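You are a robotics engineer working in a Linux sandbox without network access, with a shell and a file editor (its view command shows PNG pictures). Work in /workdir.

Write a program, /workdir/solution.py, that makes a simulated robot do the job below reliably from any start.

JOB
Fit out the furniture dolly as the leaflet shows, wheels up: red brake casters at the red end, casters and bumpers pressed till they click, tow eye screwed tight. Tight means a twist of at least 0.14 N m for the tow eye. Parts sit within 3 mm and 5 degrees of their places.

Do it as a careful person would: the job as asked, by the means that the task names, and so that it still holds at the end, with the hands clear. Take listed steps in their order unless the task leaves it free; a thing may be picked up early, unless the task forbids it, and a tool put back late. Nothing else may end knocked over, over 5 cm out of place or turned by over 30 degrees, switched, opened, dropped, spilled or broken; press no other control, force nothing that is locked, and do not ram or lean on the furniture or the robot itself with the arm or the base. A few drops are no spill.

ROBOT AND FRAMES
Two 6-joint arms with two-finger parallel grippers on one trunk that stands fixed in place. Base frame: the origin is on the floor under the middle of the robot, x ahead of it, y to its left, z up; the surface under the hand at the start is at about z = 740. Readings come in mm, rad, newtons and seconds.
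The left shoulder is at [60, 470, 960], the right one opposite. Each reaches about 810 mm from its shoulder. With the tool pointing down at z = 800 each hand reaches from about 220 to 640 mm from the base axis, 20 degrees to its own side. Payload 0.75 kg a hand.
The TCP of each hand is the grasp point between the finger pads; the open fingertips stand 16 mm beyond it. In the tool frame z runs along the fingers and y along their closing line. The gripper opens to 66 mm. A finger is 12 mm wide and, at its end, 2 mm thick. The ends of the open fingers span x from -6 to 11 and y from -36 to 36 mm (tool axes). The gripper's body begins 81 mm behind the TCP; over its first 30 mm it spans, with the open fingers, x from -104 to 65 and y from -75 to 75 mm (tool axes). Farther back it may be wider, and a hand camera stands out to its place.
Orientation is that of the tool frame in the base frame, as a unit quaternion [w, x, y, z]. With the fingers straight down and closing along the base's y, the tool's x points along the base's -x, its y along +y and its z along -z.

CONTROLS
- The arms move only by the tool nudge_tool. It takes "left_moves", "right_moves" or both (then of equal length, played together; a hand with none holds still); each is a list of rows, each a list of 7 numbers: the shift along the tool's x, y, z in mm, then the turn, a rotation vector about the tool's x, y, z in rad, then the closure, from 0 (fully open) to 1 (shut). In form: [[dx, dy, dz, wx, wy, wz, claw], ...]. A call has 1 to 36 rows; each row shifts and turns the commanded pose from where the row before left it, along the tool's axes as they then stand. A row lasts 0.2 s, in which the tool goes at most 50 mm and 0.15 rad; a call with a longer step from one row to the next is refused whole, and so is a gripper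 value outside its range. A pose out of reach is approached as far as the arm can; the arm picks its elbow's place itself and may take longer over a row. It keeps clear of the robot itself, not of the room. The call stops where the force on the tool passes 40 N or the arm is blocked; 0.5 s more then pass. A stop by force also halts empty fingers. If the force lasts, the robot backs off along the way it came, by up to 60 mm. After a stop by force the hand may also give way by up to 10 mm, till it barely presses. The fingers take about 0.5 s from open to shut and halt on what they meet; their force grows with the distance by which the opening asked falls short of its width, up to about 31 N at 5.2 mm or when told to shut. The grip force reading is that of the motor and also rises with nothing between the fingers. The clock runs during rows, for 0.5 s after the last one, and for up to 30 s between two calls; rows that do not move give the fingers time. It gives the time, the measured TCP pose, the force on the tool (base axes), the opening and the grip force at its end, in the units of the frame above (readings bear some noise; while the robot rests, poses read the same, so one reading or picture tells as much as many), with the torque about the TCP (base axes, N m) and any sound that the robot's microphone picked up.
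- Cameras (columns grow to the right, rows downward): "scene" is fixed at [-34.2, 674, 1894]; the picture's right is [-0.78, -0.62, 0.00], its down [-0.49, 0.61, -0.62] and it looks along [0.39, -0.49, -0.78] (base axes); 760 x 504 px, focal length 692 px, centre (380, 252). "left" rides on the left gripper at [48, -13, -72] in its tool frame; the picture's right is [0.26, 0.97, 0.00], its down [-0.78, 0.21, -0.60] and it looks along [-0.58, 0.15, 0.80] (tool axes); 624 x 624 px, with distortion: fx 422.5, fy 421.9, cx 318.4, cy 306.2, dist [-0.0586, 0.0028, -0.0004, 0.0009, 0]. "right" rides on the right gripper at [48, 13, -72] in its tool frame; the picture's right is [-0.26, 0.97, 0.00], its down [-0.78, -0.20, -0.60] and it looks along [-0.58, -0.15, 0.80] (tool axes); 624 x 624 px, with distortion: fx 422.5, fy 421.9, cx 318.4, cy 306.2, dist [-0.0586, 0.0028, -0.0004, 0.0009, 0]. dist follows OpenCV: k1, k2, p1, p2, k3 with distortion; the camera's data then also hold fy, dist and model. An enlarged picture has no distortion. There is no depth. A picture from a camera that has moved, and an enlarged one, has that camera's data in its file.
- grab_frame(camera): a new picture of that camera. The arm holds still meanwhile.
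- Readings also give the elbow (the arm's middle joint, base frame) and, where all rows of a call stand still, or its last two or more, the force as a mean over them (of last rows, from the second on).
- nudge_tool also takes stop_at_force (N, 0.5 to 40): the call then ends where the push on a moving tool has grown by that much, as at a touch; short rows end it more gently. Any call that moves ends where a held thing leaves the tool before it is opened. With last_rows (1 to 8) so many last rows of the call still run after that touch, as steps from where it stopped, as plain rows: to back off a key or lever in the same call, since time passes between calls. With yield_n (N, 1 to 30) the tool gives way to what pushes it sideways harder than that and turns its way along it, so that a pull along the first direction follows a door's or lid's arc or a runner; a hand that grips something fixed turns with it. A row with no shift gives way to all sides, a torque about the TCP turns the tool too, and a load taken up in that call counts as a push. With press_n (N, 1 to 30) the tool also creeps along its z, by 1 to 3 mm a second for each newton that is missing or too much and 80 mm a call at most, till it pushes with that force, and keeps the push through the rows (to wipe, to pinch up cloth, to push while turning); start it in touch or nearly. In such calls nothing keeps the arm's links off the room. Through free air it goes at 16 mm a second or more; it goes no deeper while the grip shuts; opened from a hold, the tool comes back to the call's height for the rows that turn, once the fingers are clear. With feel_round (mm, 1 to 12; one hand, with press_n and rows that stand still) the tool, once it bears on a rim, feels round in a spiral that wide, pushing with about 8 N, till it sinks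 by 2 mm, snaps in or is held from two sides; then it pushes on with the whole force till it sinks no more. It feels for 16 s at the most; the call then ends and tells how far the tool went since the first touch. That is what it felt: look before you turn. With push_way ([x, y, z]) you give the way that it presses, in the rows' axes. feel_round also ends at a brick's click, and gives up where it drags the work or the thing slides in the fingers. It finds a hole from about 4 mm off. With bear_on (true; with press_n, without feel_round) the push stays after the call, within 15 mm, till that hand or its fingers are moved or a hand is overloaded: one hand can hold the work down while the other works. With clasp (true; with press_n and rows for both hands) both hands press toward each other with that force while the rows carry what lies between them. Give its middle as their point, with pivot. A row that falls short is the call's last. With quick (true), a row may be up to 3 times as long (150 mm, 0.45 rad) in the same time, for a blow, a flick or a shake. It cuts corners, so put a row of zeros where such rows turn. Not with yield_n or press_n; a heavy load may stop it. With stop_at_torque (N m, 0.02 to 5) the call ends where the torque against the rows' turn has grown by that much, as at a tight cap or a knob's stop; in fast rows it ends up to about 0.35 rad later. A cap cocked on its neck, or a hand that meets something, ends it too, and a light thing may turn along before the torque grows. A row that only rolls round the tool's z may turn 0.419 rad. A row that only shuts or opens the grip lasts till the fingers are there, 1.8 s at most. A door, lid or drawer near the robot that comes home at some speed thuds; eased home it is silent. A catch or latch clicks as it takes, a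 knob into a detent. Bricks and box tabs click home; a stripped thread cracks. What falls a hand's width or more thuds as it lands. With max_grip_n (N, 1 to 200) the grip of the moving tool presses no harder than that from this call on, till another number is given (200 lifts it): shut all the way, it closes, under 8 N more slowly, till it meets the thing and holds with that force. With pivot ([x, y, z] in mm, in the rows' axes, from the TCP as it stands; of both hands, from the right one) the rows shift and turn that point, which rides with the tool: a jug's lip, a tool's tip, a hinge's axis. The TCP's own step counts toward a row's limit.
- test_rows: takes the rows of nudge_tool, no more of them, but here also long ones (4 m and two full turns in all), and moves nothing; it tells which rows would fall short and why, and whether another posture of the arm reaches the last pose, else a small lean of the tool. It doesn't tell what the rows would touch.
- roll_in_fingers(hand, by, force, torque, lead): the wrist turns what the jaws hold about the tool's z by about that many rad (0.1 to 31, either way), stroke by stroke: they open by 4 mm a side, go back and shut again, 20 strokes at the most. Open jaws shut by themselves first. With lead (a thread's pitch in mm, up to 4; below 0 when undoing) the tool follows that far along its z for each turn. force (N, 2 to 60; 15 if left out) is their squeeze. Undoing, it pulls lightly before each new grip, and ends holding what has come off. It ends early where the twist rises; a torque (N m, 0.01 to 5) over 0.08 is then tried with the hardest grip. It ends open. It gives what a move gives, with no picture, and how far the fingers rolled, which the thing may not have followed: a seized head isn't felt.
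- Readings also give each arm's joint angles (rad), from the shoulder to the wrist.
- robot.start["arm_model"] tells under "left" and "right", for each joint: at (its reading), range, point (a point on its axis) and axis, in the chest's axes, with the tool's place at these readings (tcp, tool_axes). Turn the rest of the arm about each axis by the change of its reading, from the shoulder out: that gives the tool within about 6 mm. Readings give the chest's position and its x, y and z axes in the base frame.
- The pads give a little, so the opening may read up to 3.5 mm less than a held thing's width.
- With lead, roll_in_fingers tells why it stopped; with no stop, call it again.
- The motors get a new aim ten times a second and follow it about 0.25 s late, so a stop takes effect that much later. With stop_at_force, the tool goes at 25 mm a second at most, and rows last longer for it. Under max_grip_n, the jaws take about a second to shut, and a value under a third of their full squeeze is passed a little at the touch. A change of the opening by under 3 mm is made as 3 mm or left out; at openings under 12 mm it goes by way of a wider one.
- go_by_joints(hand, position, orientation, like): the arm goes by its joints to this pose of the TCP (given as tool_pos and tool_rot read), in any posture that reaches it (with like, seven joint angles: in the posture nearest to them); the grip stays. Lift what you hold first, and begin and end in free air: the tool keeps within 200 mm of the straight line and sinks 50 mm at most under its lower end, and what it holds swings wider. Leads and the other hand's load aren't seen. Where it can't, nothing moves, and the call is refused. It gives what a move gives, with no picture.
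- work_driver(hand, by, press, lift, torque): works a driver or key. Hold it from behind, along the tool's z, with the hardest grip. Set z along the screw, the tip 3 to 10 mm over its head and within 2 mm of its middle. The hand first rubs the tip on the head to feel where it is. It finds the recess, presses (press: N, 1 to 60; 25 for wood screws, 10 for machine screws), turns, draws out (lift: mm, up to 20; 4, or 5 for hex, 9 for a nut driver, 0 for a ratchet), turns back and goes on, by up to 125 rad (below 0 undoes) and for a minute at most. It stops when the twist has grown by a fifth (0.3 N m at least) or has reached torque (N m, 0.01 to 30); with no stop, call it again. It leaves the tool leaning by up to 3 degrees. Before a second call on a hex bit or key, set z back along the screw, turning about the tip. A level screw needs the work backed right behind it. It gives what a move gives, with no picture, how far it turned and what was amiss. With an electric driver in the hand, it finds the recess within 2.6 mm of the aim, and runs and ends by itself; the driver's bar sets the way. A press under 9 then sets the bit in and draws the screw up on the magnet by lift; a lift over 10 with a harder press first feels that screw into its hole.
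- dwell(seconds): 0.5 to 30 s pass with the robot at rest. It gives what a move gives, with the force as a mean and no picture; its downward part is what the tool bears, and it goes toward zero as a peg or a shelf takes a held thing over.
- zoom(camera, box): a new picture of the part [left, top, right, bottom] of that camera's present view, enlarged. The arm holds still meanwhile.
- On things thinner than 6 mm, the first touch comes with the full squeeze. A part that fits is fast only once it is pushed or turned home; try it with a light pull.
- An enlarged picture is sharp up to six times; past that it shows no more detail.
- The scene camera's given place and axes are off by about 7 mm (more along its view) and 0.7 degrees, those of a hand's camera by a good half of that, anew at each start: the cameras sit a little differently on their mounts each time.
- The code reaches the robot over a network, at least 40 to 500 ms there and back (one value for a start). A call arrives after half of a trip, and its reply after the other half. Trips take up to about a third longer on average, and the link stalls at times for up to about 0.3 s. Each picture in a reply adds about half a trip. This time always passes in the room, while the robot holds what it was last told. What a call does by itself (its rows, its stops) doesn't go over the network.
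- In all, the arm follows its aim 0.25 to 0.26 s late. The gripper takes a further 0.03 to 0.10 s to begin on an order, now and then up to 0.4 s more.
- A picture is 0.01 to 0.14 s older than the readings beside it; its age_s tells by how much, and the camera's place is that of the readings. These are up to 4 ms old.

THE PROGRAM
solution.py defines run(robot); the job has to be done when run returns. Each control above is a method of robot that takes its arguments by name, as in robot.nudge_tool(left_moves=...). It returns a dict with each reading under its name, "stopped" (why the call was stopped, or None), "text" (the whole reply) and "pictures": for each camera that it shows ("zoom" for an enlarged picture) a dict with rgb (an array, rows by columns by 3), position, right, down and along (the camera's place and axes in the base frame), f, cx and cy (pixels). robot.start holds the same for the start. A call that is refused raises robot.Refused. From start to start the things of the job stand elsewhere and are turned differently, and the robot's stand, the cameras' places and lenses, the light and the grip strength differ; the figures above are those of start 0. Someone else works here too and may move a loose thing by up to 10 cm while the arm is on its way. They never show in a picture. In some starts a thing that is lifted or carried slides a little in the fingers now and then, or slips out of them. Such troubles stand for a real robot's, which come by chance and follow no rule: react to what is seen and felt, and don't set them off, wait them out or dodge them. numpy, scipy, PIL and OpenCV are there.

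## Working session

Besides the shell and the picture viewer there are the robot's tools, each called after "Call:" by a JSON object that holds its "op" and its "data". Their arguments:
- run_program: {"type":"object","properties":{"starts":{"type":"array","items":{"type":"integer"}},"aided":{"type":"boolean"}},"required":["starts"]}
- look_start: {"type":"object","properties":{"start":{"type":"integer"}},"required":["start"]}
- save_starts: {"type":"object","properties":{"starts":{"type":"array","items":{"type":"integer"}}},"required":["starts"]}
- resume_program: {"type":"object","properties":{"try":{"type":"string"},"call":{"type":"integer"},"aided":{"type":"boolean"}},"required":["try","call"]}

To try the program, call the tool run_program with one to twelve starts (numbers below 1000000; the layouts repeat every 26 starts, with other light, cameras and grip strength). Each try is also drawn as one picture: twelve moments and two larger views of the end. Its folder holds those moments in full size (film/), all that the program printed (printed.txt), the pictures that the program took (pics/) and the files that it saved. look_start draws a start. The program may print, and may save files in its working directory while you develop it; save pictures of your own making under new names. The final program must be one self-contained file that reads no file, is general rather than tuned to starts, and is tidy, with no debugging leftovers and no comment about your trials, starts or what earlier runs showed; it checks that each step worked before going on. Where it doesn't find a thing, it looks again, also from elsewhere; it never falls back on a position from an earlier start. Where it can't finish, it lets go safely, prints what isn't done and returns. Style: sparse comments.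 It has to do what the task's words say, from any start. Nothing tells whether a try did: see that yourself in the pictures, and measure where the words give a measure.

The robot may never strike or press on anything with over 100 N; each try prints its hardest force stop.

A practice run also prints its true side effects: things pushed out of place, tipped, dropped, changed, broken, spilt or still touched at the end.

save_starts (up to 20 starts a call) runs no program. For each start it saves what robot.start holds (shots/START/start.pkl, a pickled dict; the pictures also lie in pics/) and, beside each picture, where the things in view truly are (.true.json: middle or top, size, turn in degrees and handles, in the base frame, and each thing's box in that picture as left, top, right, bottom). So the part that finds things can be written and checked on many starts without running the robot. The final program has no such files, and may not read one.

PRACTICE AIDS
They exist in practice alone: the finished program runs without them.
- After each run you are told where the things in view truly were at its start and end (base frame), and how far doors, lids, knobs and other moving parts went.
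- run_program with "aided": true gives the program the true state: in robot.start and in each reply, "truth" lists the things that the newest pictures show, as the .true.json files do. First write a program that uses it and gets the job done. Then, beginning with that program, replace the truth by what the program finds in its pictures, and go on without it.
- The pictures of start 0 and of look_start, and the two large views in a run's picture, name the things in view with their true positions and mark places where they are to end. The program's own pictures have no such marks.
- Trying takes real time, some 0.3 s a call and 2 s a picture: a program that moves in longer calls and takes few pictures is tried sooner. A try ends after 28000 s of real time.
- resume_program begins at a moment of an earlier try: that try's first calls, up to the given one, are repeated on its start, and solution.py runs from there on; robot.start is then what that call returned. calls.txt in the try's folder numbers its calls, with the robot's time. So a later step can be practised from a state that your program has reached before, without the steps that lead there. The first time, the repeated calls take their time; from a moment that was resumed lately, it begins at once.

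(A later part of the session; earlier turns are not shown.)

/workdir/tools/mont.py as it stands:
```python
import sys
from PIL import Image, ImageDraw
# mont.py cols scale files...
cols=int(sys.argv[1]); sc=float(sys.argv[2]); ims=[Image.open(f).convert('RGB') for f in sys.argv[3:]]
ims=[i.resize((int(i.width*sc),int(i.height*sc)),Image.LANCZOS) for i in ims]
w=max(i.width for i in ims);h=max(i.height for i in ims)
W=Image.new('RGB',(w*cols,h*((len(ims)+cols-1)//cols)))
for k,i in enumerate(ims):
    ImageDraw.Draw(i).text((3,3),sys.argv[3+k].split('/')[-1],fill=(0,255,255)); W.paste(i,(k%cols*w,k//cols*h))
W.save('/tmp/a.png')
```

Call:
{"op": "run_program", "data": {"starts": [20,21,22,23,24,25]}}

```text
start 20: the program ran to its end; ended at 1204 s after 529 calls; force stops 0; side effects: none; picture: runs/027_start20/film.png
truly, at the start (base frame, mm): dolly frame middle [510.0, -47.0, 760.0], turned -90.0 degrees; caster bushing middle [283.0, -83.0, 759.0], turned -148.0 degrees; caster bushing middle [678.0, 233.0, 759.0], turned -31.0 degrees; caster bushing middle [308.0, 63.0, 759.0], turned 167.0 degrees; caster bushing middle [292.0, 117.0, 759.0], turned 110.0 degrees; plain caster middle [436.0, -275.0, 784.0], turned 5.0 degrees; plain caster middle [458.0, -415.0, 771.0], turned -87.0 degrees; brake caster middle [526.0, -268.0, 784.0], turned 5.0 degrees; brake caster middle [531.0, -338.0, 784.0], turned 5.0 degrees; end bumper middle [375.0, 195.0, 753.0], turned -7.0 degrees; end bumper middle [326.0, -210.0, 753.0], turned 116.0 degrees; tow eye middle [570.0, 217.0, 789.0], turned -87.0 degrees; caster wheel middle [448.0, -274.0, 817.0], turned to -0.0 degrees (shut 0.0, open 360.0); caster wheel middle [528.0, -268.0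, 817.0], turned to 0.0 degrees (shut 0.0, open 360.0); caster wheel middle [533.0, -337.0, 817.0], turned to 0.0 degrees (shut 0.0, open 360.0); caster block middle [477.0, -307.0, 757.0], turned -85.0 degrees
truly, at the end (base frame, mm): dolly frame middle [433.0, -49.0, 760.0], turned -97.0 degrees; caster bushing middle [501.0, -182.0, 772.0], turned 139.0 degrees; caster bushing middle [678.0, 233.0, 759.0], turned -31.0 degrees; caster bushing middle [336.0, -164.0, 772.0], turned -30.0 degrees; plain caster middle [458.0, -415.0, 771.0], turned -87.0 degrees; brake caster middle [526.0, -268.0, 784.0], turned 5.0 degrees; brake caster middle [531.0, -338.0, 784.0], turned 5.0 degrees; end bumper middle [450.0, 102.0, 775.0], turned -96.0 degrees; end bumper middle [415.0, -200.0, 775.0], turned 84.0 degrees; tow eye middle [351.0, -40.0, 796.0], turned -91.0 degrees; caster wheel middle [462.0, -446.0, 788.0], turned to 20.0 degrees (shut 0.0, open 360.0); worn brake middle [330.0, -575.0, 756.0], turned 90.0 degrees; caster wheel middle [448.0, -274.0, 817.0], turned to -0.0 degrees (shut 0.0, open 360.0); scrap tray middle [481.0, -478.0, 754.0], turned -89.0 degrees; caster wheel middle [533.0, -337.0, 817.0], turned to 0.0 degrees (shut 0.0, open 360.0); caster block middle [477.0, -307.0, 757.0], turned -85.0 degrees
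truly, parts that move: caster wheel turns from 0 (shut) to 360 (open) degrees: -0 at the start, -0 to -0 on the way, -0 at the end; caster wheel turns from 0 (shut) to 360 (open) degrees: 0 at the start, 0 to 0 on the way, 0 at the end; caster wheel turns from 0 (shut) to 360 (open) degrees: 0 at the start, 0 to 0 on the way, 0 at the end; caster wheel turns from 0 (shut) to 360 (open) degrees: 20 at the start, 20 to 20 on the way, 20 at the end; caster wheel turns from 0 (shut) to 360 (open) degrees: 20 at the start, -0 to 20 on the way, 0 at the end
Stopped: no bushing is to be found
Not done: a bushing at the plain end; a plain caster at the plain end; a plain caster at the plain end; a brake caster at the red end; a brake caster at the red end

start 21: the program ran to its end; ended at 1260 s after 599 calls; force stops 1, the hardest at 40 N; side effects: none; picture: runs/027_start21/film.png
truly, at the start (base frame, mm): dolly frame middle [525.0, 90.0, 760.0], turned -90.0 degrees; caster bushing middle [340.0, 76.0, 759.0], turned -129.0 degrees; caster bushing middle [524.0, 402.0, 764.0], turned -156.0 degrees; caster bushing middle [380.0, 192.0, 759.0], turned 112.0 degrees; caster bushing middle [385.0, 396.0, 759.0], turned -37.0 degrees; plain caster middle [497.0, -128.0, 784.0], turned -12.0 degrees; plain caster middle [472.0, -276.0, 756.0], turned 85.0 degrees; brake caster middle [560.0, -92.0, 769.0], turned -163.0 degrees; brake caster middle [569.0, -216.0, 784.0], turned -12.0 degrees; end bumper middle [398.0, 336.0, 753.0], turned -89.0 degrees; end bumper middle [363.0, -203.0, 753.0], turned 10.0 degrees; tow eye middle [591.0, 338.0, 789.0], turned -87.0 degrees; caster wheel middle [508.0, -131.0, 817.0], turned to 0.0 degrees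 (shut 0.0, open 360.0); caster wheel middle [551.0, -69.0, 791.0], turned to -2.9 degrees (shut 0.0, open 360.0); caster block middle [526.0, -170.0, 757.0], turned -102.0 degrees; caster wheel middle [571.0, -216.0, 817.0], turned to 0.0 degrees (shut 0.0, open 360.0)
truly, at the end (base frame, mm): dolly frame middle [385.0, 89.0, 760.0], turned -89.0 degrees; caster bushing middle [304.0, -37.0, 772.0], turned 141.0 degrees; caster bushing middle [465.0, 215.0, 772.0], turned 127.0 degrees; caster bushing middle [300.0, 213.0, 772.0], turned 125.0 degrees; caster bushing middle [469.0, -35.0, 772.0], turned 38.0 degrees; plain caster middle [302.0, 215.0, 801.0], turned 53.0 degrees; plain caster middle [468.0, 215.0, 801.0], turned -17.0 degrees; brake caster middle [566.0, -77.0, 754.0], turned -152.0 degrees; brake caster middle [479.0, -29.0, 801.0], turned 30.0 degrees; end bumper middle [382.0, 241.0, 775.0], turned -90.0 degrees; end bumper middle [387.0, -63.0, 775.0], turned 91.0 degrees; tow eye middle [302.0, 87.0, 796.0], turned -70.0 degrees; worn brake middle [380.0, -475.0, 756.0], turned 90.0 degrees; caster wheel middle [309.0, 224.0, 834.0], turned to 0.1 degrees (shut 0.0, open 360.0); tension knob middle [380.0, -570.0, 752.0], turned 90.0 degrees; top hub middle [380.0, -660.0, 756.0], turned 90.0 degrees
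truly, parts that move: caster wheel turns from 0 (shut) to 360 (open) degrees: 0 at the start, 0 to 0 on the way, -0 at the end; caster wheel turns from 0 (shut) to 360 (open) degrees: -2.9 at the start, -2.9 to -2.9 on the way, -2.9 at the end; caster wheel turns from 0 (shut) to 360 (open) degrees: 0 at the start, 0 to 0 on the way, 0 at the end; caster wheel turns from 0 (shut) to 360 (open) degrees: -2.9 at the start, -2.9 to 78 on the way, 0.1 at the end; caster wheel turns from 0 (shut) to 360 (open) degrees: 0 at the start, 0 to 0 on the way, 0 at the end; caster wheel turns from 0 (shut) to 360 (open) degrees: -0.1 at the start, -0.1 to -0.1 on the way, -0.1 at the end; caster wheel turns from 0 (shut) to 360 (open) degrees: -0 at the start, -0 to -0 on the way, -0 at the end; caster wheel turns from 0 (shut) to 360 (open) degrees: -0.1 at the start, -0.1 to -0.1 on the way, -0.1 at the end
Not done: a brake caster at the red end

start 22: the program ran to its end; ended at 851 s after 426 calls; force stops 1, the hardest at 40 N; side effects: none; picture: runs/027_start22/film.png
truly, at the start (base frame, mm): dolly frame middle [466.0, -46.0, 760.0], turned -174.0 degrees; caster bushing middle [291.0, 134.0, 759.0], turned -153.0 degrees; caster bushing middle [621.0, 150.0, 759.0], turned 19.0 degrees; caster bushing middle [462.0, 286.0, 759.0], turned 78.0 degrees; caster bushing middle [612.0, 266.0, 759.0], turned 64.0 degrees; plain caster middle [502.0, -292.0, 784.0], turned 6.0 degrees; plain caster middle [510.0, -361.0, 784.0], turned 6.0 degrees; brake caster middle [591.0, -282.0, 784.0], turned 6.0 degrees; brake caster middle [599.0, -351.0, 784.0], turned 6.0 degrees; end bumper middle [299.0, 272.0, 753.0], turned -96.0 degrees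; end bumper middle [315.0, -265.0, 753.0], turned -85.0 degrees; tow eye middle [531.0, 177.0, 789.0], turned -92.0 degrees; bushing block middle [476.0, 180.0, 757.0], turned -92.0 degrees; caster wheel middle [513.0, -290.0, 817.0], turned to -0.0 degrees (shut 0.0, open 360.0); caster wheel middle [593.0, -282.0, 817.0], turned to 0.0 degrees (shut 0.0, open 360.0); caster wheel middle [521.0, -360.0, 817.0], turned to -0.0 degrees (shut 0.0, open 360.0)
truly, at the end (base frame, mm): dolly frame middle [406.0, -62.0, 760.0], turned -154.0 degrees; caster bushing middle [555.0, -80.0, 772.0], turned 175.0 degrees; caster bushing middle [257.0, -44.0, 772.0], turned 9.0 degrees; caster bushing middle [481.0, 68.0, 772.0], turned -74.0 degrees; caster bushing middle [330.0, -191.0, 772.0], turned 63.0 degrees; plain caster middle [482.0, 70.0, 801.0], turned 63.0 degrees; plain caster middle [556.0, -78.0, 801.0], turned 38.0 degrees; brake caster middle [340.0, -184.0, 801.0], turned 38.0 degrees; brake caster middle [263.0, -33.0, 801.0], turned 62.0 degrees; end bumper middle [542.0, 6.0, 775.0], turned 26.0 degrees; end bumper middle [270.0, -129.0, 775.0], turned -153.0 degrees; tow eye middle [369.0, 12.0, 796.0], turned -84.0 degrees; worn brake middle [330.0, -575.0, 756.0], turned 90.0 degrees; caster wheel middle [342.0, -182.0, 834.0], turned to -0.0 degrees (shut 0.0, open 360.0); scrap tray middle [480.0, -472.0, 754.0], turned -90.0 degrees; tension knob middle [330.0, -670.0, 752.0], turned 90.0 degrees
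truly, parts that move: caster wheel turns from 0 (shut) to 360 (open) degrees: -0 at the start, -0 to -0 on the way, -0 at the end; caster wheel turns from 0 (shut) to 360 (open) degrees: 0 at the start, 0 to 0 on the way, 0 at the end; caster wheel turns from 0 (shut) to 360 (open) degrees: -0 at the start, -0 to -0 on the way, -0 at the end; caster wheel turns from 0 (shut) to 360 (open) degrees: -0 at the start, -0 to -0 on the way, -0 at the end; caster wheel turns from 0 (shut) to 360 (open) degrees: 0 at the start, 0 to 0 on the way, 0 at the end; caster wheel turns from 0 (shut) to 360 (open) degrees: 0 at the start, 0 to 0 on the way, 0 at the end; caster wheel turns from 0 (shut) to 360 (open) degrees: 0 at the start, 0 to 0 on the way, 0 at the end; caster wheel turns from 0 (shut) to 360 (open) degrees: 0 at the start, 0 to 0 on the way, 0 at the end
The dolly is fitted out.

start 23: the program ran to its end; ended at 1383 s after 690 calls; force stops 0; side effects: none; picture: runs/027_start23/film.png
truly, at the start (base frame, mm): dolly frame middle [530.0, 117.0, 760.0], turned 97.0 degrees; caster bushing middle [558.0, 453.0, 759.0], turned -67.0 degrees; caster bushing middle [349.0, 162.0, 759.0], turned -46.0 degrees; caster bushing middle [340.0, 444.0, 759.0], turned -151.0 degrees; caster bushing middle [302.0, 242.0, 759.0], turned 87.0 degrees; plain caster middle [443.0, -105.0, 784.0], turned 0.0 degrees; plain caster middle [443.0, -175.0, 784.0], turned 0.0 degrees; brake caster middle [532.0, -105.0, 784.0], turned 0.0 degrees; brake caster middle [593.0, -177.0, 758.0], turned -68.0 degrees; end bumper middle [317.0, 356.0, 753.0], turned -9.0 degrees; end bumper middle [310.0, -128.0, 753.0], turned -31.0 degrees; tow eye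 middle [610.0, 377.0, 789.0], turned -92.0 degrees; caster wheel middle [454.0, -105.0, 817.0], turned to -0.0 degrees (shut 0.0, open 360.0); caster wheel middle [454.0, -175.0, 817.0], turned to 0.0 degrees (shut 0.0, open 360.0); caster wheel middle [534.0, -105.0, 817.0], turned to 0.0 degrees (shut 0.0, open 360.0); caster block middle [480.0, -140.0, 757.0], turned -90.0 degrees
truly, at the end (base frame, mm): dolly frame middle [423.0, 144.0, 760.0], turned 83.0 degrees; caster bushing middle [325.0, 31.0, 772.0], turned 135.0 degrees; caster bushing middle [489.0, 10.0, 772.0], turned 147.0 degrees; caster bushing middle [521.0, 258.0, 772.0], turned 114.0 degrees; caster bushing middle [281.0, 243.0, 751.0], turned 86.0 degrees; plain caster middle [443.0, -105.0, 784.0], turned 0.0 degrees; plain caster middle [443.0, -175.0, 784.0], turned 0.0 degrees; brake caster middle [532.0, -105.0, 784.0], turned 0.0 degrees; brake caster middle [593.0, -177.0, 758.0], turned -68.0 degrees; end bumper middle [442.0, 295.0, 775.0], turned -97.0 degrees; end bumper middle [404.0, -6.0, 775.0], turned -97.0 degrees; tow eye middle [505.0, 134.0, 796.0], turned -62.0 degrees; worn brake middle [330.0, -425.0, 756.0], turned 90.0 degrees; tension knob middle [330.0, -520.0, 752.0], turned 90.0 degrees; top hub middle [330.0, -610.0, 756.0], turned 90.0 degrees; film dispenser stand middle [455.0, -475.0, 817.0], turned -90.0 degrees
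truly, parts that move: caster wheel turns from 0 (shut) to 360 (open) degrees: -0 at the start, -0 to -0 on the way, -0 at the end; caster wheel turns from 0 (shut) to 360 (open) degrees: 0 at the start, 0 to 0 on the way, 0 at the end; caster wheel turns from 0 (shut) to 360 (open) degrees: 0 at the start, 0 to 0 on the way, 0 at the end; caster wheel turns from 0 (shut) to 360 (open) degrees: -11.1 at the start, -11.1 to -11.1 on the way, -11.1 at the end; caster wheel turns from 0 (shut) to 360 (open) degrees: 0 at the start, 0 to 0 on the way, -0 at the end
Not done: a bushing at the red end; a plain caster at the plain end; a plain caster at the plain end; a brake caster at the red end; a brake caster at the red end

start 24: the program ran to its end; ended at 1540 s after 665 calls; force stops 1, the hardest at 45 N; side effects: none; picture: runs/027_start24/film.png
truly, at the start (base frame, mm): dolly frame middle [525.0, 65.0, 760.0], turned -94.0 degrees; caster bushing middle [376.0, 275.0, 759.0], turned 66.0 degrees; caster bushing middle [364.0, 170.0, 759.0], turned 40.0 degrees; caster bushing middle [563.0, 428.0, 759.0], turned -120.0 degrees; caster bushing middle [317.0, 243.0, 759.0], turned -134.0 degrees; plain caster middle [505.0, -168.0, 784.0], turned 11.0 degrees; plain caster middle [518.0, -237.0, 784.0], turned 11.0 degrees; brake caster middle [593.0, -152.0, 784.0], turned 11.0 degrees; brake caster middle [606.0, -221.0, 784.0], turned 11.0 degrees; end bumper middle [356.0, 356.0, 753.0], turned -144.0 degrees; end bumper middle [297.0, -190.0, 753.0], turned 33.0 degrees; tow eye middle [554.0, 325.0, 789.0], turned -84.0 degrees; caster wheel middle [516.0, -166.0, 817.0], turned to -0.0 degrees (shut 0.0, open 360.0);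 caster wheel middle [529.0, -235.0, 817.0], turned to -0.0 degrees (shut 0.0, open 360.0); bushing block middle [499.0, 320.0, 757.0], turned -84.0 degrees; caster wheel middle [595.0, -151.0, 817.0], turned to 0.0 degrees (shut 0.0, open 360.0)
truly, at the end (base frame, mm): dolly frame middle [389.0, 64.0, 760.0], turned -80.0 degrees; caster bushing middle [492.0, -45.0, 772.0], turned 155.0 degrees; caster bushing middle [449.0, 202.0, 772.0], turned -154.0 degrees; caster bushing middle [286.0, 173.0, 772.0], turned -36.0 degrees; plain caster middle [288.0, 171.0, 801.0], turned -55.0 degrees; plain caster middle [447.0, 200.0, 801.0], turned -129.0 degrees; brake caster middle [339.0, -65.0, 801.0], turned 41.0 degrees; brake caster middle [501.0, -37.0, 801.0], turned 39.0 degrees; end bumper middle [363.0, 214.0, 775.0], turned 100.0 degrees; end bumper middle [416.0, -85.0, 775.0], turned 101.0 degrees; tow eye middle [308.0, 49.0, 796.0], turned -54.0 degrees; worn brake middle [330.0, -475.0, 756.0], turned 90.0 degrees; tension knob middle [330.0, -570.0, 752.0], turned 90.0 degrees; film dispenser stand middle [455.0, -525.0, 817.0], turned -90.0 degrees; scrap tray middle [480.0, -372.0, 754.0], turned -90.0 degrees; caster wheel middle [294.0, 161.0, 834.0], turned to -25.8 degrees (shut 0.0, open 360.0)
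truly, parts that move: caster wheel turns from 0 (shut) to 360 (open) degrees: -0 at the start, -0 to -0 on the way, -0 at the end; caster wheel turns from 0 (shut) to 360 (open) degrees: -0 at the start, -0 to -0 on the way, -0 at the end; caster wheel turns from 0 (shut) to 360 (open) degrees: 0 at the start, 0 to 0 on the way, 0 at the end; caster wheel turns from 0 (shut) to 360 (open) degrees: -0 at the start, -25.8 to 0.3 on the way, -25.8 at the end; caster wheel turns from 0 (shut) to 360 (open) degrees: 0 at the start, 0 to 0 on the way, 0 at the end; caster wheel turns from 0 (shut) to 360 (open) degrees: -0 at the start, -0 to -0 on the way, -0 at the end; caster wheel turns from 0 (shut) to 360 (open) degrees: 2.2 at the start, 2.2 to 2.2 on the way, 2.2 at the end; caster wheel turns from 0 (shut) to 360 (open) degrees: -0 at the start, -0 to -0 on the way, -0 at the end
The dolly is fitted out.

start 25: the program ran to its end; ended at 1017 s after 414 calls; force stops 0; side effects: none; picture: runs/027_start25/film.png
truly, at the start (base frame, mm): dolly frame middle [493.0, 2.0, 760.0], turned -86.0 degrees; caster bushing middle [650.0, 42.0, 759.0], turned -167.0 degrees; caster bushing middle [651.0, -80.0, 759.0], turned -73.0 degrees; caster bushing middle [331.0, 125.0, 759.0], turned -22.0 degrees; caster bushing middle [670.0, 259.0, 759.0], turned -77.0 degrees; plain caster middle [435.0, -236.0, 784.0], turned 16.0 degrees; plain caster middle [471.0, -332.0, 783.0], turned 76.0 degrees; brake caster middle [521.0, -211.0, 784.0], turned 16.0 degrees; brake caster middle [540.0, -278.0, 784.0], turned 16.0 degrees; end bumper middle [337.0, 322.0, 753.0], turned 113.0 degrees; end bumper middle [342.0, -242.0, 753.0], turned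 140.0 degrees; tow eye middle [568.0, 279.0, 789.0], turned -88.0 degrees; caster wheel middle [446.0, -233.0, 817.0], turned to -0.0 degrees (shut 0.0, open 360.0); caster wheel middle [523.0, -211.0, 817.0], turned to 0.0 degrees (shut 0.0, open 360.0); bushing block middle [513.0, 277.0, 757.0], turned -88.0 degrees; caster wheel middle [474.0, -325.0, 817.0], turned to -0.3 degrees (shut 0.0, open 360.0)
truly, at the end (base frame, mm): dolly frame middle [460.0, 17.0, 760.0], turned -94.0 degrees; caster bushing middle [650.0, 42.0, 759.0], turned -167.0 degrees; caster bushing middle [370.0, -102.0, 772.0], turned -23.0 degrees; caster bushing middle [551.0, 137.0, 772.0], turned -70.0 degrees; caster bushing middle [534.0, -114.0, 772.0], turned 110.0 degrees; plain caster middle [435.0, -236.0, 784.0], turned 16.0 degrees; plain caster middle [471.0, -332.0, 783.0], turned 76.0 degrees; brake caster middle [521.0, -211.0, 784.0], turned 16.0 degrees; brake caster middle [540.0, -278.0, 784.0], turned 16.0 degrees; end bumper middle [471.0, 169.0, 775.0], turned -94.0 degrees; end bumper middle [450.0, -134.0, 775.0], turned -94.0 degrees; tow eye middle [378.0, 22.0, 796.0], turned -79.0 degrees; worn brake middle [380.0, -525.0, 756.0], turned 90.0 degrees; caster wheel middle [474.0, -325.0, 817.0], turned to -0.3 degrees (shut 0.0, open 360.0); tension knob middle [380.0, -620.0, 752.0], turned 90.0 degrees; caster wheel middle [446.0, -233.0, 817.0], turned to -0.0 degrees (shut 0.0, open 360.0)
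truly, parts that move: caster wheel turns from 0 (shut) to 360 (open) degrees: -0 at the start, -0 to -0 on the way, -0 at the end; caster wheel turns from 0 (shut) to 360 (open) degrees: 0 at the start, 0 to 0 on the way, 0 at the end; caster wheel turns from 0 (shut) to 360 (open) degrees: -0.3 at the start, -0.3 to -0.3 on the way, -0.3 at the end; caster wheel turns from 0 (shut) to 360 (open) degrees: -0.3 at the start, -0.3 to -0.3 on the way, -0.3 at the end; caster wheel turns from 0 (shut) to 360 (open) degrees: 0 at the start, 0 to 0 on the way, 0 at the end
Not done: a bushing at the plain end; a plain caster at the plain end; a plain caster at the plain end; a brake caster at the red end; a brake caster at the red end
```

```bash
cd /workdir; ls runs/027_start20 | head; tail -5 runs/027_start20/calls.txt | cut -c1-300; ls runs/027_start20/film; python3 tools/mont.py 2 1 runs/027_start20/pics/003_scene.png runs/027_start21/pics/003_scene.png runs/027_start23/pics/003_scene.png runs/027_start25/pics/003_scene.png
```

```text
calls.txt
film
film.png
pics
printed.txt
solution.py
525 1197.2 s nudge_tool
526 1197.3 s grab_frame
527 1198.6 s nudge_tool
528 1199.8 s nudge_tool
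529 1204.1 s nudge_tool
00_0s.png
01_36s.png
02_71s.png
03_147s.png
04_237s.png
05_302s.png
06_426s.png
07_504s.png
08_711s.png
09_981s.png
10_1076s.png
11_1204s.png
```

View /tmp/a.png

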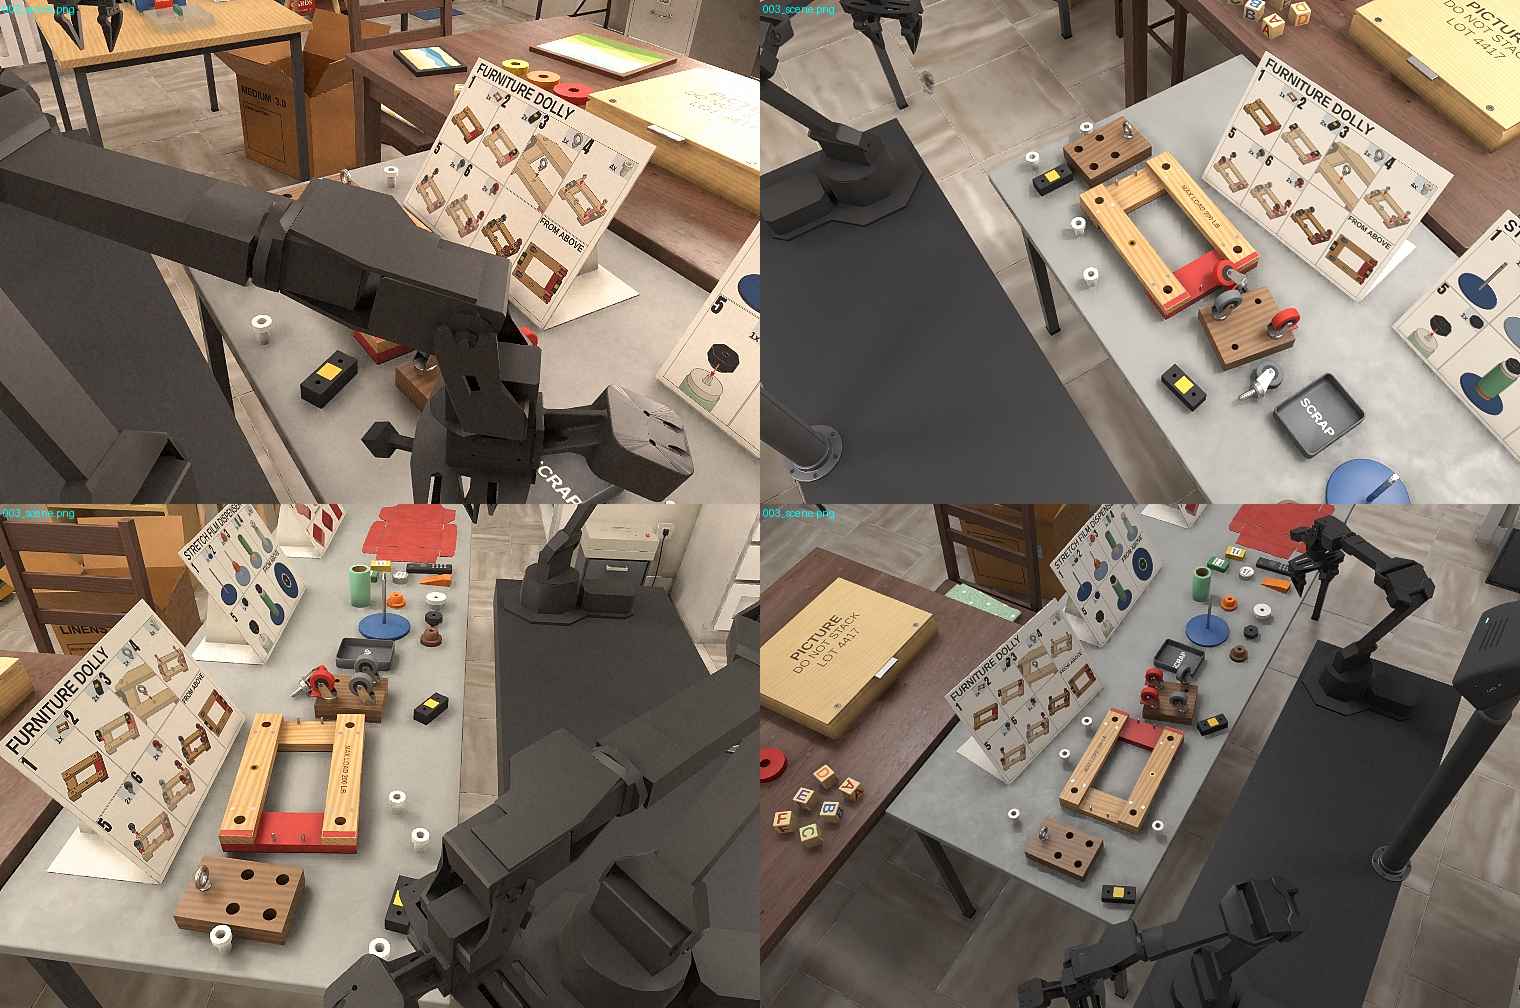

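```bash
cd /workdir; cat src/h_plan.py
```

```text
# ---------------------------------------------------------------- ways to hold a part and to bring it to its place

PINCH = vec(3, 0, 11)                      # where the fingertips hold a part, in the tool's axes
FACES = 6.3                                # the opening on the faces of the eye's ring
GAPE = 24.0                                # how much wider than a part the fingers open for it
RELAY, HANDOVER, TOO_HARD = 3.0, 4.0, 40.0
TWIST = 24                                 # degrees by which a bushing is turned to ease it in
OTHER = {"left": "right", "right": "left"}
SIDE = {"left": 1, "right": -1}


def stacked(poses):
    return np.array([pose.R for pose in poses]), np.array([pose.p for pose in poses])


def composed(outer, inner):
    (Ra, pa), (Rb, pb) = outer, inner
    return Ra[:, None] @ Rb, pa[:, None] + pb @ np.swapaxes(Ra, 1, 2)


def sprinkled(solids, spacing):
    ends = np.concatenate([solid.ends for solid in solids])
    points = np.concatenate([np.linspace(a, b, 2 + int(norm(b - a) / spacing)) for a, b in ends])
    return points[np.unique(np.round(points / (0.4 * spacing)), axis=0, return_index=True)[1]]


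@functools.lru_cache(None)
def part_points(kind):
    return sprinkled(SHAPES[kind], 20)


@functools.lru_cache(None)
def hand_points(opening):
    return sprinkled(finger_shapes(opening), 16), sprinkled(carriage_shapes(opening) + PALM, 32)


class Grip:
    """The tool's pose in the axes of the part that it holds."""

    def __init__(self, tool, width, cost=0.0, mounts=0, swivels=False, gape=None):
        """`mounts` is the greatest lean of the hand, in degrees, at which this grip may fit the part."""
        self.tool, self.width, self.cost, self.mounts, self.swivels = tool, width, cost, mounts, swivels
        self.gape = gape or min(round(width + GAPE), OPENING)
        lean = math.atan2(-tool.R[2, 0], -tool.R[2, 2]) / DEG
        # The camera sees a part's tip best when it is on the lower side of a leaning hand.
        self.mount_cost = max(15 - lean, 0) / 35 + (max(abs(lean) - 30, 0) / 14) ** 2 if -tool.R[2, 2] > math.cos(mounts * DEG) else np.inf

    def slid(self, tool):
        return Grip(tool, self.width, self.cost, self.mounts, self.swivels, self.gape)

    def narrowed(self):
        return Grip(self.tool, self.width, self.cost + 1.5, self.mounts, self.swivels, round(self.width + 11))


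def pinches(centre, closing, approach, angles, width, cost=0.0, pinch=PINCH, **uses):
    grips = []
    for angle, y in itertools.product(angles, (closing, -closing)):
        z = turn(closing * angle * DEG) @ approach
        R = np.stack([np.cross(y, z), y, z], 1)
        grips.append(Grip(Pose(centre - R @ pinch, R), width, cost, **uses))
    return grips


def both_ways(*angles):
    return sorted({sign * angle for angle in angles for sign in (1, -1)})


ROUND = [turn(EZ * angle * DEG) @ EX for angle in range(0, 180, 20)]
# With the wheel on the camera's side a caster hides its stem, so those grips cost more.
CASTER_GRIPS = ([Grip(grip.tool, 25.3, 0.5 * (grip.tool.R[0, 0] > 0), mounts=62)
                 for grip in pinches(vec(2, 0, 24), EY, -EZ, both_ways(0, 15, 28, 38, 46, 54), 25.3)]
                + pinches(AXLE, EY, -EZ, (0, 20, 35, 50, 65), 25.3, 0.5)
                + pinches(vec(0, 0, -11), EX, EZ, both_ways(45, 60, 75), 9.0, 0.5)
                + pinches(vec(0, 0, -15), EX, EZ, both_ways(90), 9.0, 0.8)
                + [grip for angle in (-30, 0, 30) for grip in pinches(AXLE, turn(EY * angle * DEG) @ EX, turn(EY * angle * DEG) @ EZ,
                                                                      both_ways(55, 90, 110, 130), 49.0, 1.0, swivels=True)])
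GRIPS = {"plain caster": CASTER_GRIPS, "brake caster": CASTER_GRIPS,
         "bushing": [grip for way in ROUND for grip in pinches(vec(0, 0, 6), way, -EZ, both_ways(0, 18, 30, 42, 52), 26.5, mounts=62)
                     + pinches(vec(0, 0, 5), way, -EZ, both_ways(90, 135), 26.5, 1.0)],
         "bumper": (pinches(vec(0, 0, 15), EX, -EZ, both_ways(0, 15, 28, 38, 46, 54), 33.0, mounts=62)
                    + pinches(vec(0, 0, 13), EX, -EZ, both_ways(135), 33.0, 1.0)
                    + pinches(vec(0, 0, 13), EZ, EX, both_ways(0, 45, 135) + [180], 26.0, 1.0)),
         "eye": (pinches(-EZ * EYE_SHANK, EY, -EZ, [0], FACES, pinch=EZ * 32.5, mounts=11, gape=44)
                 + pinches(-EZ * EYE_SHANK, EY, -EZ, both_ways(5), FACES, 1.0, EZ * 33.0, mounts=11, gape=44)
                 + pinches(-EZ * EYE_SHANK, EY, -EZ, both_ways(9), FACES, 2.2, EZ * 33.5, mounts=11, gape=44)
                 + pinches(vec(0, 0, RING), EX, -EZ, both_ways(0, 25, 42, 54, 66), 33.2, 4.0))}


def at_work(grips):
    """The grips as the hand stands when it fits the part: however it took the eye's faces, it turns it plumb."""
    return [GRIPS["eye"][0] if grip.width == FACES else grip for grip in grips]


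class Relief:
    """The heights of all that a hand must keep clear of."""

    def __init__(self, heights):
        self.heights = heights
        # For the fingers, then for the hand's body: heights widened by a margin, and the cost of dipping into them.
        self.levels = [[(heights - 3, np.inf), (widened(heights, 3) - 3, 2.0), (widened(heights, 9) - 3, 0.5)],
                       [(widened(heights, 6) + 3, np.inf), (widened(heights, 9) + 9, 2.0), (widened(heights, 18) + 16, 0.5)]]

    def crowding(self, R, p, groups):
        cost = np.zeros(len(p))
        for points, levels in zip(groups, self.levels):
            at = (R.reshape(-1, 3) @ points.T).reshape(len(p), 3, -1).swapaxes(1, 2) + p[:, None]
            cells = cells_of(at)
            cost += np.max([np.where((at[..., 2] < heights[cells]).any(1), price, 0) for heights, price in levels], 0)
        return cost

    def cost(self, arm, poses, grips, lift=35):
        """How awkward each grip is at each pose of a part, and a little above it."""
        R, p = composed(stacked(poses), stacked([grip.tool for grip in grips]))
        cost = np.maximum(arm.strain(R, p), arm.strain(R, p + lift * EZ) - 0.5) + [grip.cost for grip in grips]
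        cost[np.outer([abs(pose.R[2, 1]) < 0.95 for pose in poses], [grip.swivels for grip in grips])] = np.inf
        gapes = np.array([grip.gape for grip in grips])
        for gape in set(gapes):
            tried = np.isfinite(cost) & (gapes == gape)
            if tried.any():
                cost[tried] += self.crowding(R[tried], p[tried], hand_points(gape))
        return cost


def clashes(grips, others):
    """The cost of two hands holding one part at once, for each pair of grips, as they come and go."""
    def reaching(held, coming):
        clouds = [grip.tool @ np.concatenate([np.concatenate(hand_points(opening)) - back * EZ for opening, back in
                                              ((round(grip.width), 0), (grip.gape, 0), (grip.gape, 25))]) for grip in coming]
        starts, cloud = np.cumsum([0] + [len(points) for points in clouds[:-1]]), np.concatenate(clouds)
        room = []
        for grip in held:
            points = grip.tool.inv() @ cloud
            gaps = [solid.distance(points) * (1 if k < 2 else 0.45) for k, solid in enumerate(hand_shapes(grip.width))]
            room.append(np.minimum.reduceat(np.min(gaps, 0), starts))
        return np.array(room)

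    room = np.minimum(reaching(grips, others), reaching(others, grips).T)
    return np.where(room > 5, np.maximum(11 - room, 0) / 3, np.inf)


@functools.lru_cache(None)
def caster_clashes(grips):
    """A caster held by its wheel swings, so it is neither given nor taken that way."""
    firm = [[k for k, grip in enumerate(some) if not grip.swivels] for some in (grips, CASTER_GRIPS)]
    cost = np.full((len(grips), len(CASTER_GRIPS)), np.inf)
    if firm[0]:
        cost[np.ix_(*firm)] = clashes([grips[k] for k in firm[0]], [CASTER_GRIPS[k] for k in firm[1]])
    return cost


MEETING_TURNS = Rotation.random(900, random_state=1).as_matrix()


class Route:
    """The cheapest way of a part to any of some poses: at once, set down to be taken anew, or from hand to hand."""

    def __init__(self, world, thing, goals, mounting=True, holding=None):
        self.world, self.thing, self.goals, self.mounting, self.arms = world, thing, goals, mounting, world.body.arms
        self.relief = Relief(world.heights(thing))
        self.grips = GRIPS[thing.kind] + [holding] * bool(holding)
        extra = [grip.mount_cost for grip in self.grips] if mounting else world.hazard(thing, stacked(goals)[1])[:, None]
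        grips = at_work(self.grips) if mounting else self.grips
        self.direct = {hand: self.relief.cost(arm, goals, grips) + extra for hand, arm in self.arms.items()}
        if mounting and thing.kind == "bushing":           # the arm must be free to twist it on to a neighbouring goal
            self.direct = {hand: np.maximum(cost, np.minimum(np.roll(cost, 1, 0), np.roll(cost, -1, 0)) - 0.5)
                           for hand, cost in self.direct.items()}
        self.to_go = {hand: self.direct[hand].min(0) for hand in HANDS}
        self.rests, self.meetings = [], []

    def widen(self, cost):
        if cost < RELAY or self.rests or self.meetings:
            return self
        self.rests = self.world.rests(self.thing, self.goals[0].p, self.mounting)
        if self.rests:
            self.resting = {hand: self.relief.cost(arm, self.rests, self.grips) for hand, arm in self.arms.items()}
            self.relay = RELAY + self.world.hazard(self.thing, stacked(self.rests)[1])
        if self.thing.kind in CASTERS:
            self.meetings = [Pose((self.world.front + 95, 0, TABLE + 150), R) for R in MEETING_TURNS]
            pointing = composed(stacked(self.meetings), stacked([grip.tool for grip in self.grips]))[0][..., 1, 2]
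            self.meeting = {hand: self.relief.cost(arm, self.meetings, self.grips) + 8 * np.maximum(SIDE[hand] * pointing + 0.2, 0)
                            for hand, arm in self.arms.items()}
            self.clash = caster_clashes(tuple(CASTER_GRIPS))
            if len(self.grips) > len(CASTER_GRIPS):
                self.clash = np.pad(np.vstack([self.clash, caster_clashes((self.grips[-1],))]), ((0, 0), (0, 1)), constant_values=np.inf)
        for _ in range(3):
            self.to_go = {hand: np.min([cost.min(0) for cost in self.ways(hand).values()], 0) for hand in HANDS}
        return self

    def ways(self, hand):
        ways, usual = {"goal": self.direct[hand]}, slice(len(GRIPS[self.thing.kind]))
        if self.rests:
            onward = np.min([(self.resting[taker] + self.to_go[taker])[:, usual].min(1) for taker in HANDS], 0)
            ways["rest"] = self.resting[hand] + (onward + self.relay)[:, None]
        if self.meetings:
            onward = self.meeting[OTHER[hand]] + self.to_go[OTHER[hand]]
            ways["hand over"] = self.meeting[hand] + HANDOVER + np.stack(
                [(onward[:, np.isfinite(row)] + row[np.isfinite(row)]).min(1, initial=np.inf) for row in self.clash], 1)
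        return ways

    def first(self):
        """The cost from where the part lies, and the hand and grip to take it by."""
        return self.widen(self.taking()[0]).taking()

    def taking(self):
        grips, pose = self.grips + [grip.narrowed() for grip in self.grips], self.thing.pose
        costs = np.array([self.relief.cost(self.arms[hand], [pose], grips)[0] + np.tile(self.to_go[hand], 2) for hand in HANDS])
        for hand, tool in self.thing.failed:
            costs[HANDS.index(hand)] += [2.5 * (norm(rotvec(tool.T @ (pose @ grip.tool).R)) < 0.3) for grip in grips]
        hand, grip = np.unravel_index(costs.argmin(), costs.shape)
        return costs.min(), HANDS[hand], grips[grip]

    def next(self, hand):
        """The cost from the grip held now, the step to take, the part's pose at it and the other hand's grip."""
        self.widen(self.direct[hand][:, -1].min())
        step, costs = min(((step, costs[:, -1]) for step, costs in self.ways(hand).items()), key=lambda way: way[1].min())
        k, taken = costs.argmin(), None
        if step == "hand over":
            taken = self.grips[(self.meeting[OTHER[hand]][k] + self.to_go[OTHER[hand]] + self.clash[-1]).argmin()]
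        return costs[k], step, {"goal": self.goals, "rest": self.rests, "hand over": self.meetings}[step][k], taken


# ---------------------------------------------------------------- the places on the frame, and moving the frame into reach

class Seat:
    def __init__(self, kind, point, name):
        self.kind, self.point, self.name, self.thing, self.tries = kind, point, name, None, 0
        self.poses = spun(Pose(point), 180 if kind == "bumper" else TWIST)

    def goals(self, frame):
        return [frame @ pose for pose in self.poses]

    def holds(self, thing, frame):
        return norm((thing.pose.p - frame @ self.point)[:2]) < 9 and tilt_of(thing.pose.R) < 20 * DEG


class Hole:
    """A pose for a part in the frame or a block, which goes along with what is learnt of them."""

    def __init__(self, world, pose):
        self.body, self.block = world.body, world.block_under(pose.p)
        self.local = self.carrier.inv() @ pose

    @property
    def carrier(self):
        return flat(*self.block.pose.p[:2], self.block.pose.yaw, self.block.pose.p[2]) if self.block else self.body.frame

    @property
    def pose(self):
        return self.carrier @ self.local


def leaflet_steps():
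    ends = {-1: "plain", 1: "red"}
    return [[Seat("bumper", vec(PIN_X * end, 0, BAR_TOP), f"the bumper at the {ends[end]} end") for end in ends],
            [Seat("eye", INSERT, "the tow eye")],
            [Seat("bushing", socket, f"a bushing at the {ends[np.sign(socket[0])]} end") for socket in SOCKETS],
            *[[Seat(kind, socket + FLANGE * EZ, f"a {kind} at the {ends[end]} end") for socket in SOCKETS if socket[0] * end > 0]
              for end, kind in ((-1, "plain caster"), (1, "brake caster"))]]


def reach_cost(arm, seat, frames):
    grips = at_work(grip for grip in GRIPS[seat.kind] if np.isfinite(grip.mount_cost))
    if seat.kind == "bumper":
        R, p = composed(frames, stacked([Pose(seat.point) @ grip.tool for grip in grips]))
        return (arm.strain(R, p + 20 * EZ) + [grip.mount_cost for grip in grips]).min(1)
    radii = np.arange(200.0, 900.0, 10)
    grips = [grip for grip in grips if abs(grip.tool.R[0, 1]) > 0.99] if seat.kind == "bushing" else grips
    yaws = (np.arange(4) * 90 + TWIST / 2) * DEG
    poses = [flat(*(arm.shoulder[:2] + (r, 0)), yaw, TABLE + seat.point[2] + 20) for r in radii for yaw in yaws]
    cost = arm.strain(*composed(stacked(poses), stacked([grip.tool for grip in grips]))) + [grip.mount_cost for grip in grips]
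    places = frames[1] + frames[0] @ seat.point
    table = np.minimum(cost.reshape(len(radii), -1).min(1), TOO_HARD)
    return np.interp(np.linalg.norm((places - arm.shoulder)[:, :2], axis=1), radii, table)


RAIL_GRIPS = [grip for x in range(-105, 106, 35) for y in (-82.5, 82.5)
              for grip in pinches(vec(x, y, RAIL_TOP - 8), EY, -EZ, both_ways(0, 16, 32, 44), 54.0, 0.5 * (abs(x) > 80))]
FOOTPRINT = vec(170, 110)


def frame_stack(places):
    return turns(EZ, places[..., 2]), np.concatenate([places[..., :2], np.full(places.shape[:-1] + (1,), TABLE)], -1)


def room_beside(places, points):
    R, p = frame_stack(places)
    local = (points - p[..., None, :2]) @ R[..., :2, :2]
    return (np.abs(local) - FOOTPRINT).max(-1).min(-1)


def borne(world, frames, point):
    return (frames[1] + frames[0] @ point)[..., 0] > world.front + 12


class Shift:
    def __init__(self, path, in_the_way):
        self.path, self.in_the_way, self.grips = [flat(*place) for place in path], in_the_way, {}

    def swept(self):
        return widened(heights_of([([box(*zip(-FOOTPRINT, FOOTPRINT), (0, 1), "wood")], pose) for pose in self.path]), 12) > TABLE

    def find_grips(self, world):
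        scene = [(SHAPES[thing.kind], thing.pose) for thing in world.things if not thing.body and thing not in self.in_the_way]
        around = Relief(np.maximum(heights_of(scene), world.backdrop()))
        carried = Relief(heights_of(world.scene()[:1] + [(SHAPES[thing.kind], thing.pose) for thing in world.things if thing.body]))
        carried.levels[0] = [(heights - 20 * (heights < TABLE + RAIL_TOP), price) for heights, price in carried.levels[0]]
        costs = {hand: np.maximum(around.cost(arm, self.path[::3], RAIL_GRIPS).max(0), carried.cost(arm, self.path[:1], RAIL_GRIPS)[0])
                 for hand, arm in world.body.arms.items()}
        options = {hand: [k for k in np.argsort(costs[hand])[:30] if costs[hand][k] < 6] for hand in HANDS}
        if not all(options.values()):
            return np.inf
        left, right = ([RAIL_GRIPS[k] for k in options[hand]] for hand in HANDS)
        apart = np.array([[(self.path[0].R @ (a.tool @ PINCH - b.tool @ PINCH)) for b in right] for a in left])
        total = costs["left"][options["left"], None] + costs["right"][options["right"]] + clashes(left, right) * 3
        total += np.where(apart[..., 1] > 100, np.maximum(200 - np.linalg.norm(apart, axis=2), 0) / 40, np.inf)
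        a, b = np.unravel_index(total.argmin(), total.shape)
        self.grips = {"left": left[a], "right": right[b]}
        return total.min()


def shifts_for(world, seat, later):
    """Slides of the frame that bring a seat into reach, and the later ones too if may be; the best first."""
    here, arms = world.body.state[Body.SLOTS["frame"]], world.body.arms
    moves = np.array(list(itertools.product(np.arange(-225, 81, 15), np.arange(-180, 181, 15), np.arange(-42, 43, 7) * DEG)))
    places = here + moves
    frames = frame_stack(places)
    margin = 35 * np.abs(np.sin(places[:, 2]))
    steady = np.all([borne(world, (frames[0], frames[1] - margin[:, None] * EX), vec(x, 0, 0)) for x in (-100, 100)], 0)
    keep = steady & borne(world, frames, seat.point) & (places[:, 0] < max(here[0] + 1, 480))
    moves, places = moves[keep], places[keep]
    frames = frame_stack(places)

    def need(seat):
        parts = [thing.pose.p for thing in world.loose(seat.kind)]
        price = 3 * RELAY if seat.kind == "eye" else RELAY
        detour = {hand: price * all(norm(point - arm.shoulder) > 740 for point in parts) for hand, arm in arms.items()}
        cost = np.min([reach_cost(arm, seat, frames) + detour[hand] for hand, arm in arms.items()], 0)
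        return np.where(borne(world, frames, seat.point), cost, np.inf)

    cost = 1.5 * need(seat) + sum(np.minimum(need(other), 9) * (0.7 if other.kind in ("bumper", "eye") else 0.35) for other in later)
    cost += np.linalg.norm(moves * (1, 1, 200), axis=1) / 120 + 4 * (np.abs(wrap(places[:, 2] - world.first_yaw)) > 28.5 * DEG)
    keep = np.argsort(cost)[:2500]
    keep = keep[cost[keep] < 2 * TOO_HARD]
    # The frame goes straight, or first toward the robot and then sideways and round.
    share = np.linspace(0, 1, 7)[:, None]
    legs = np.array([np.tile(share, 3), np.clip(np.hstack([2 * share, 2 * share - 1, 2 * share - 1]), 0, 1)])
    paths = (here + moves[keep, None, None] * legs).reshape(-1, len(share), 3)
    cost = (cost[keep, None] + (0, 0.3)).ravel()
    blocking = {}
    for thing in world.things:
        if not thing.body and norm(thing.pose.p[:2] - here[:2]) < 520:
            points = (thing.pose @ part_points(thing.kind))[:, :2]
            points = points if thing.kind in FIXTURES else points[ConvexHull(points).vertices]
            room = room_beside(paths, points)
            blocking[thing] = room.min(1) < min(10, room[0, 0] - 1)
            cost += np.where(blocking[thing], RELAY if thing.kind in ("bushing", "bumper") else np.inf, 0)
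    offered = []
    for k in np.argsort(cost):
        if np.isfinite(cost[k]) and all(norm((paths[k, -1] - place) * (1, 1, 200)) > 32 for place in offered):
            offered.append(paths[k, -1])
            yield Shift(paths[k], [thing for thing in blocking if blocking[thing][k]])
```

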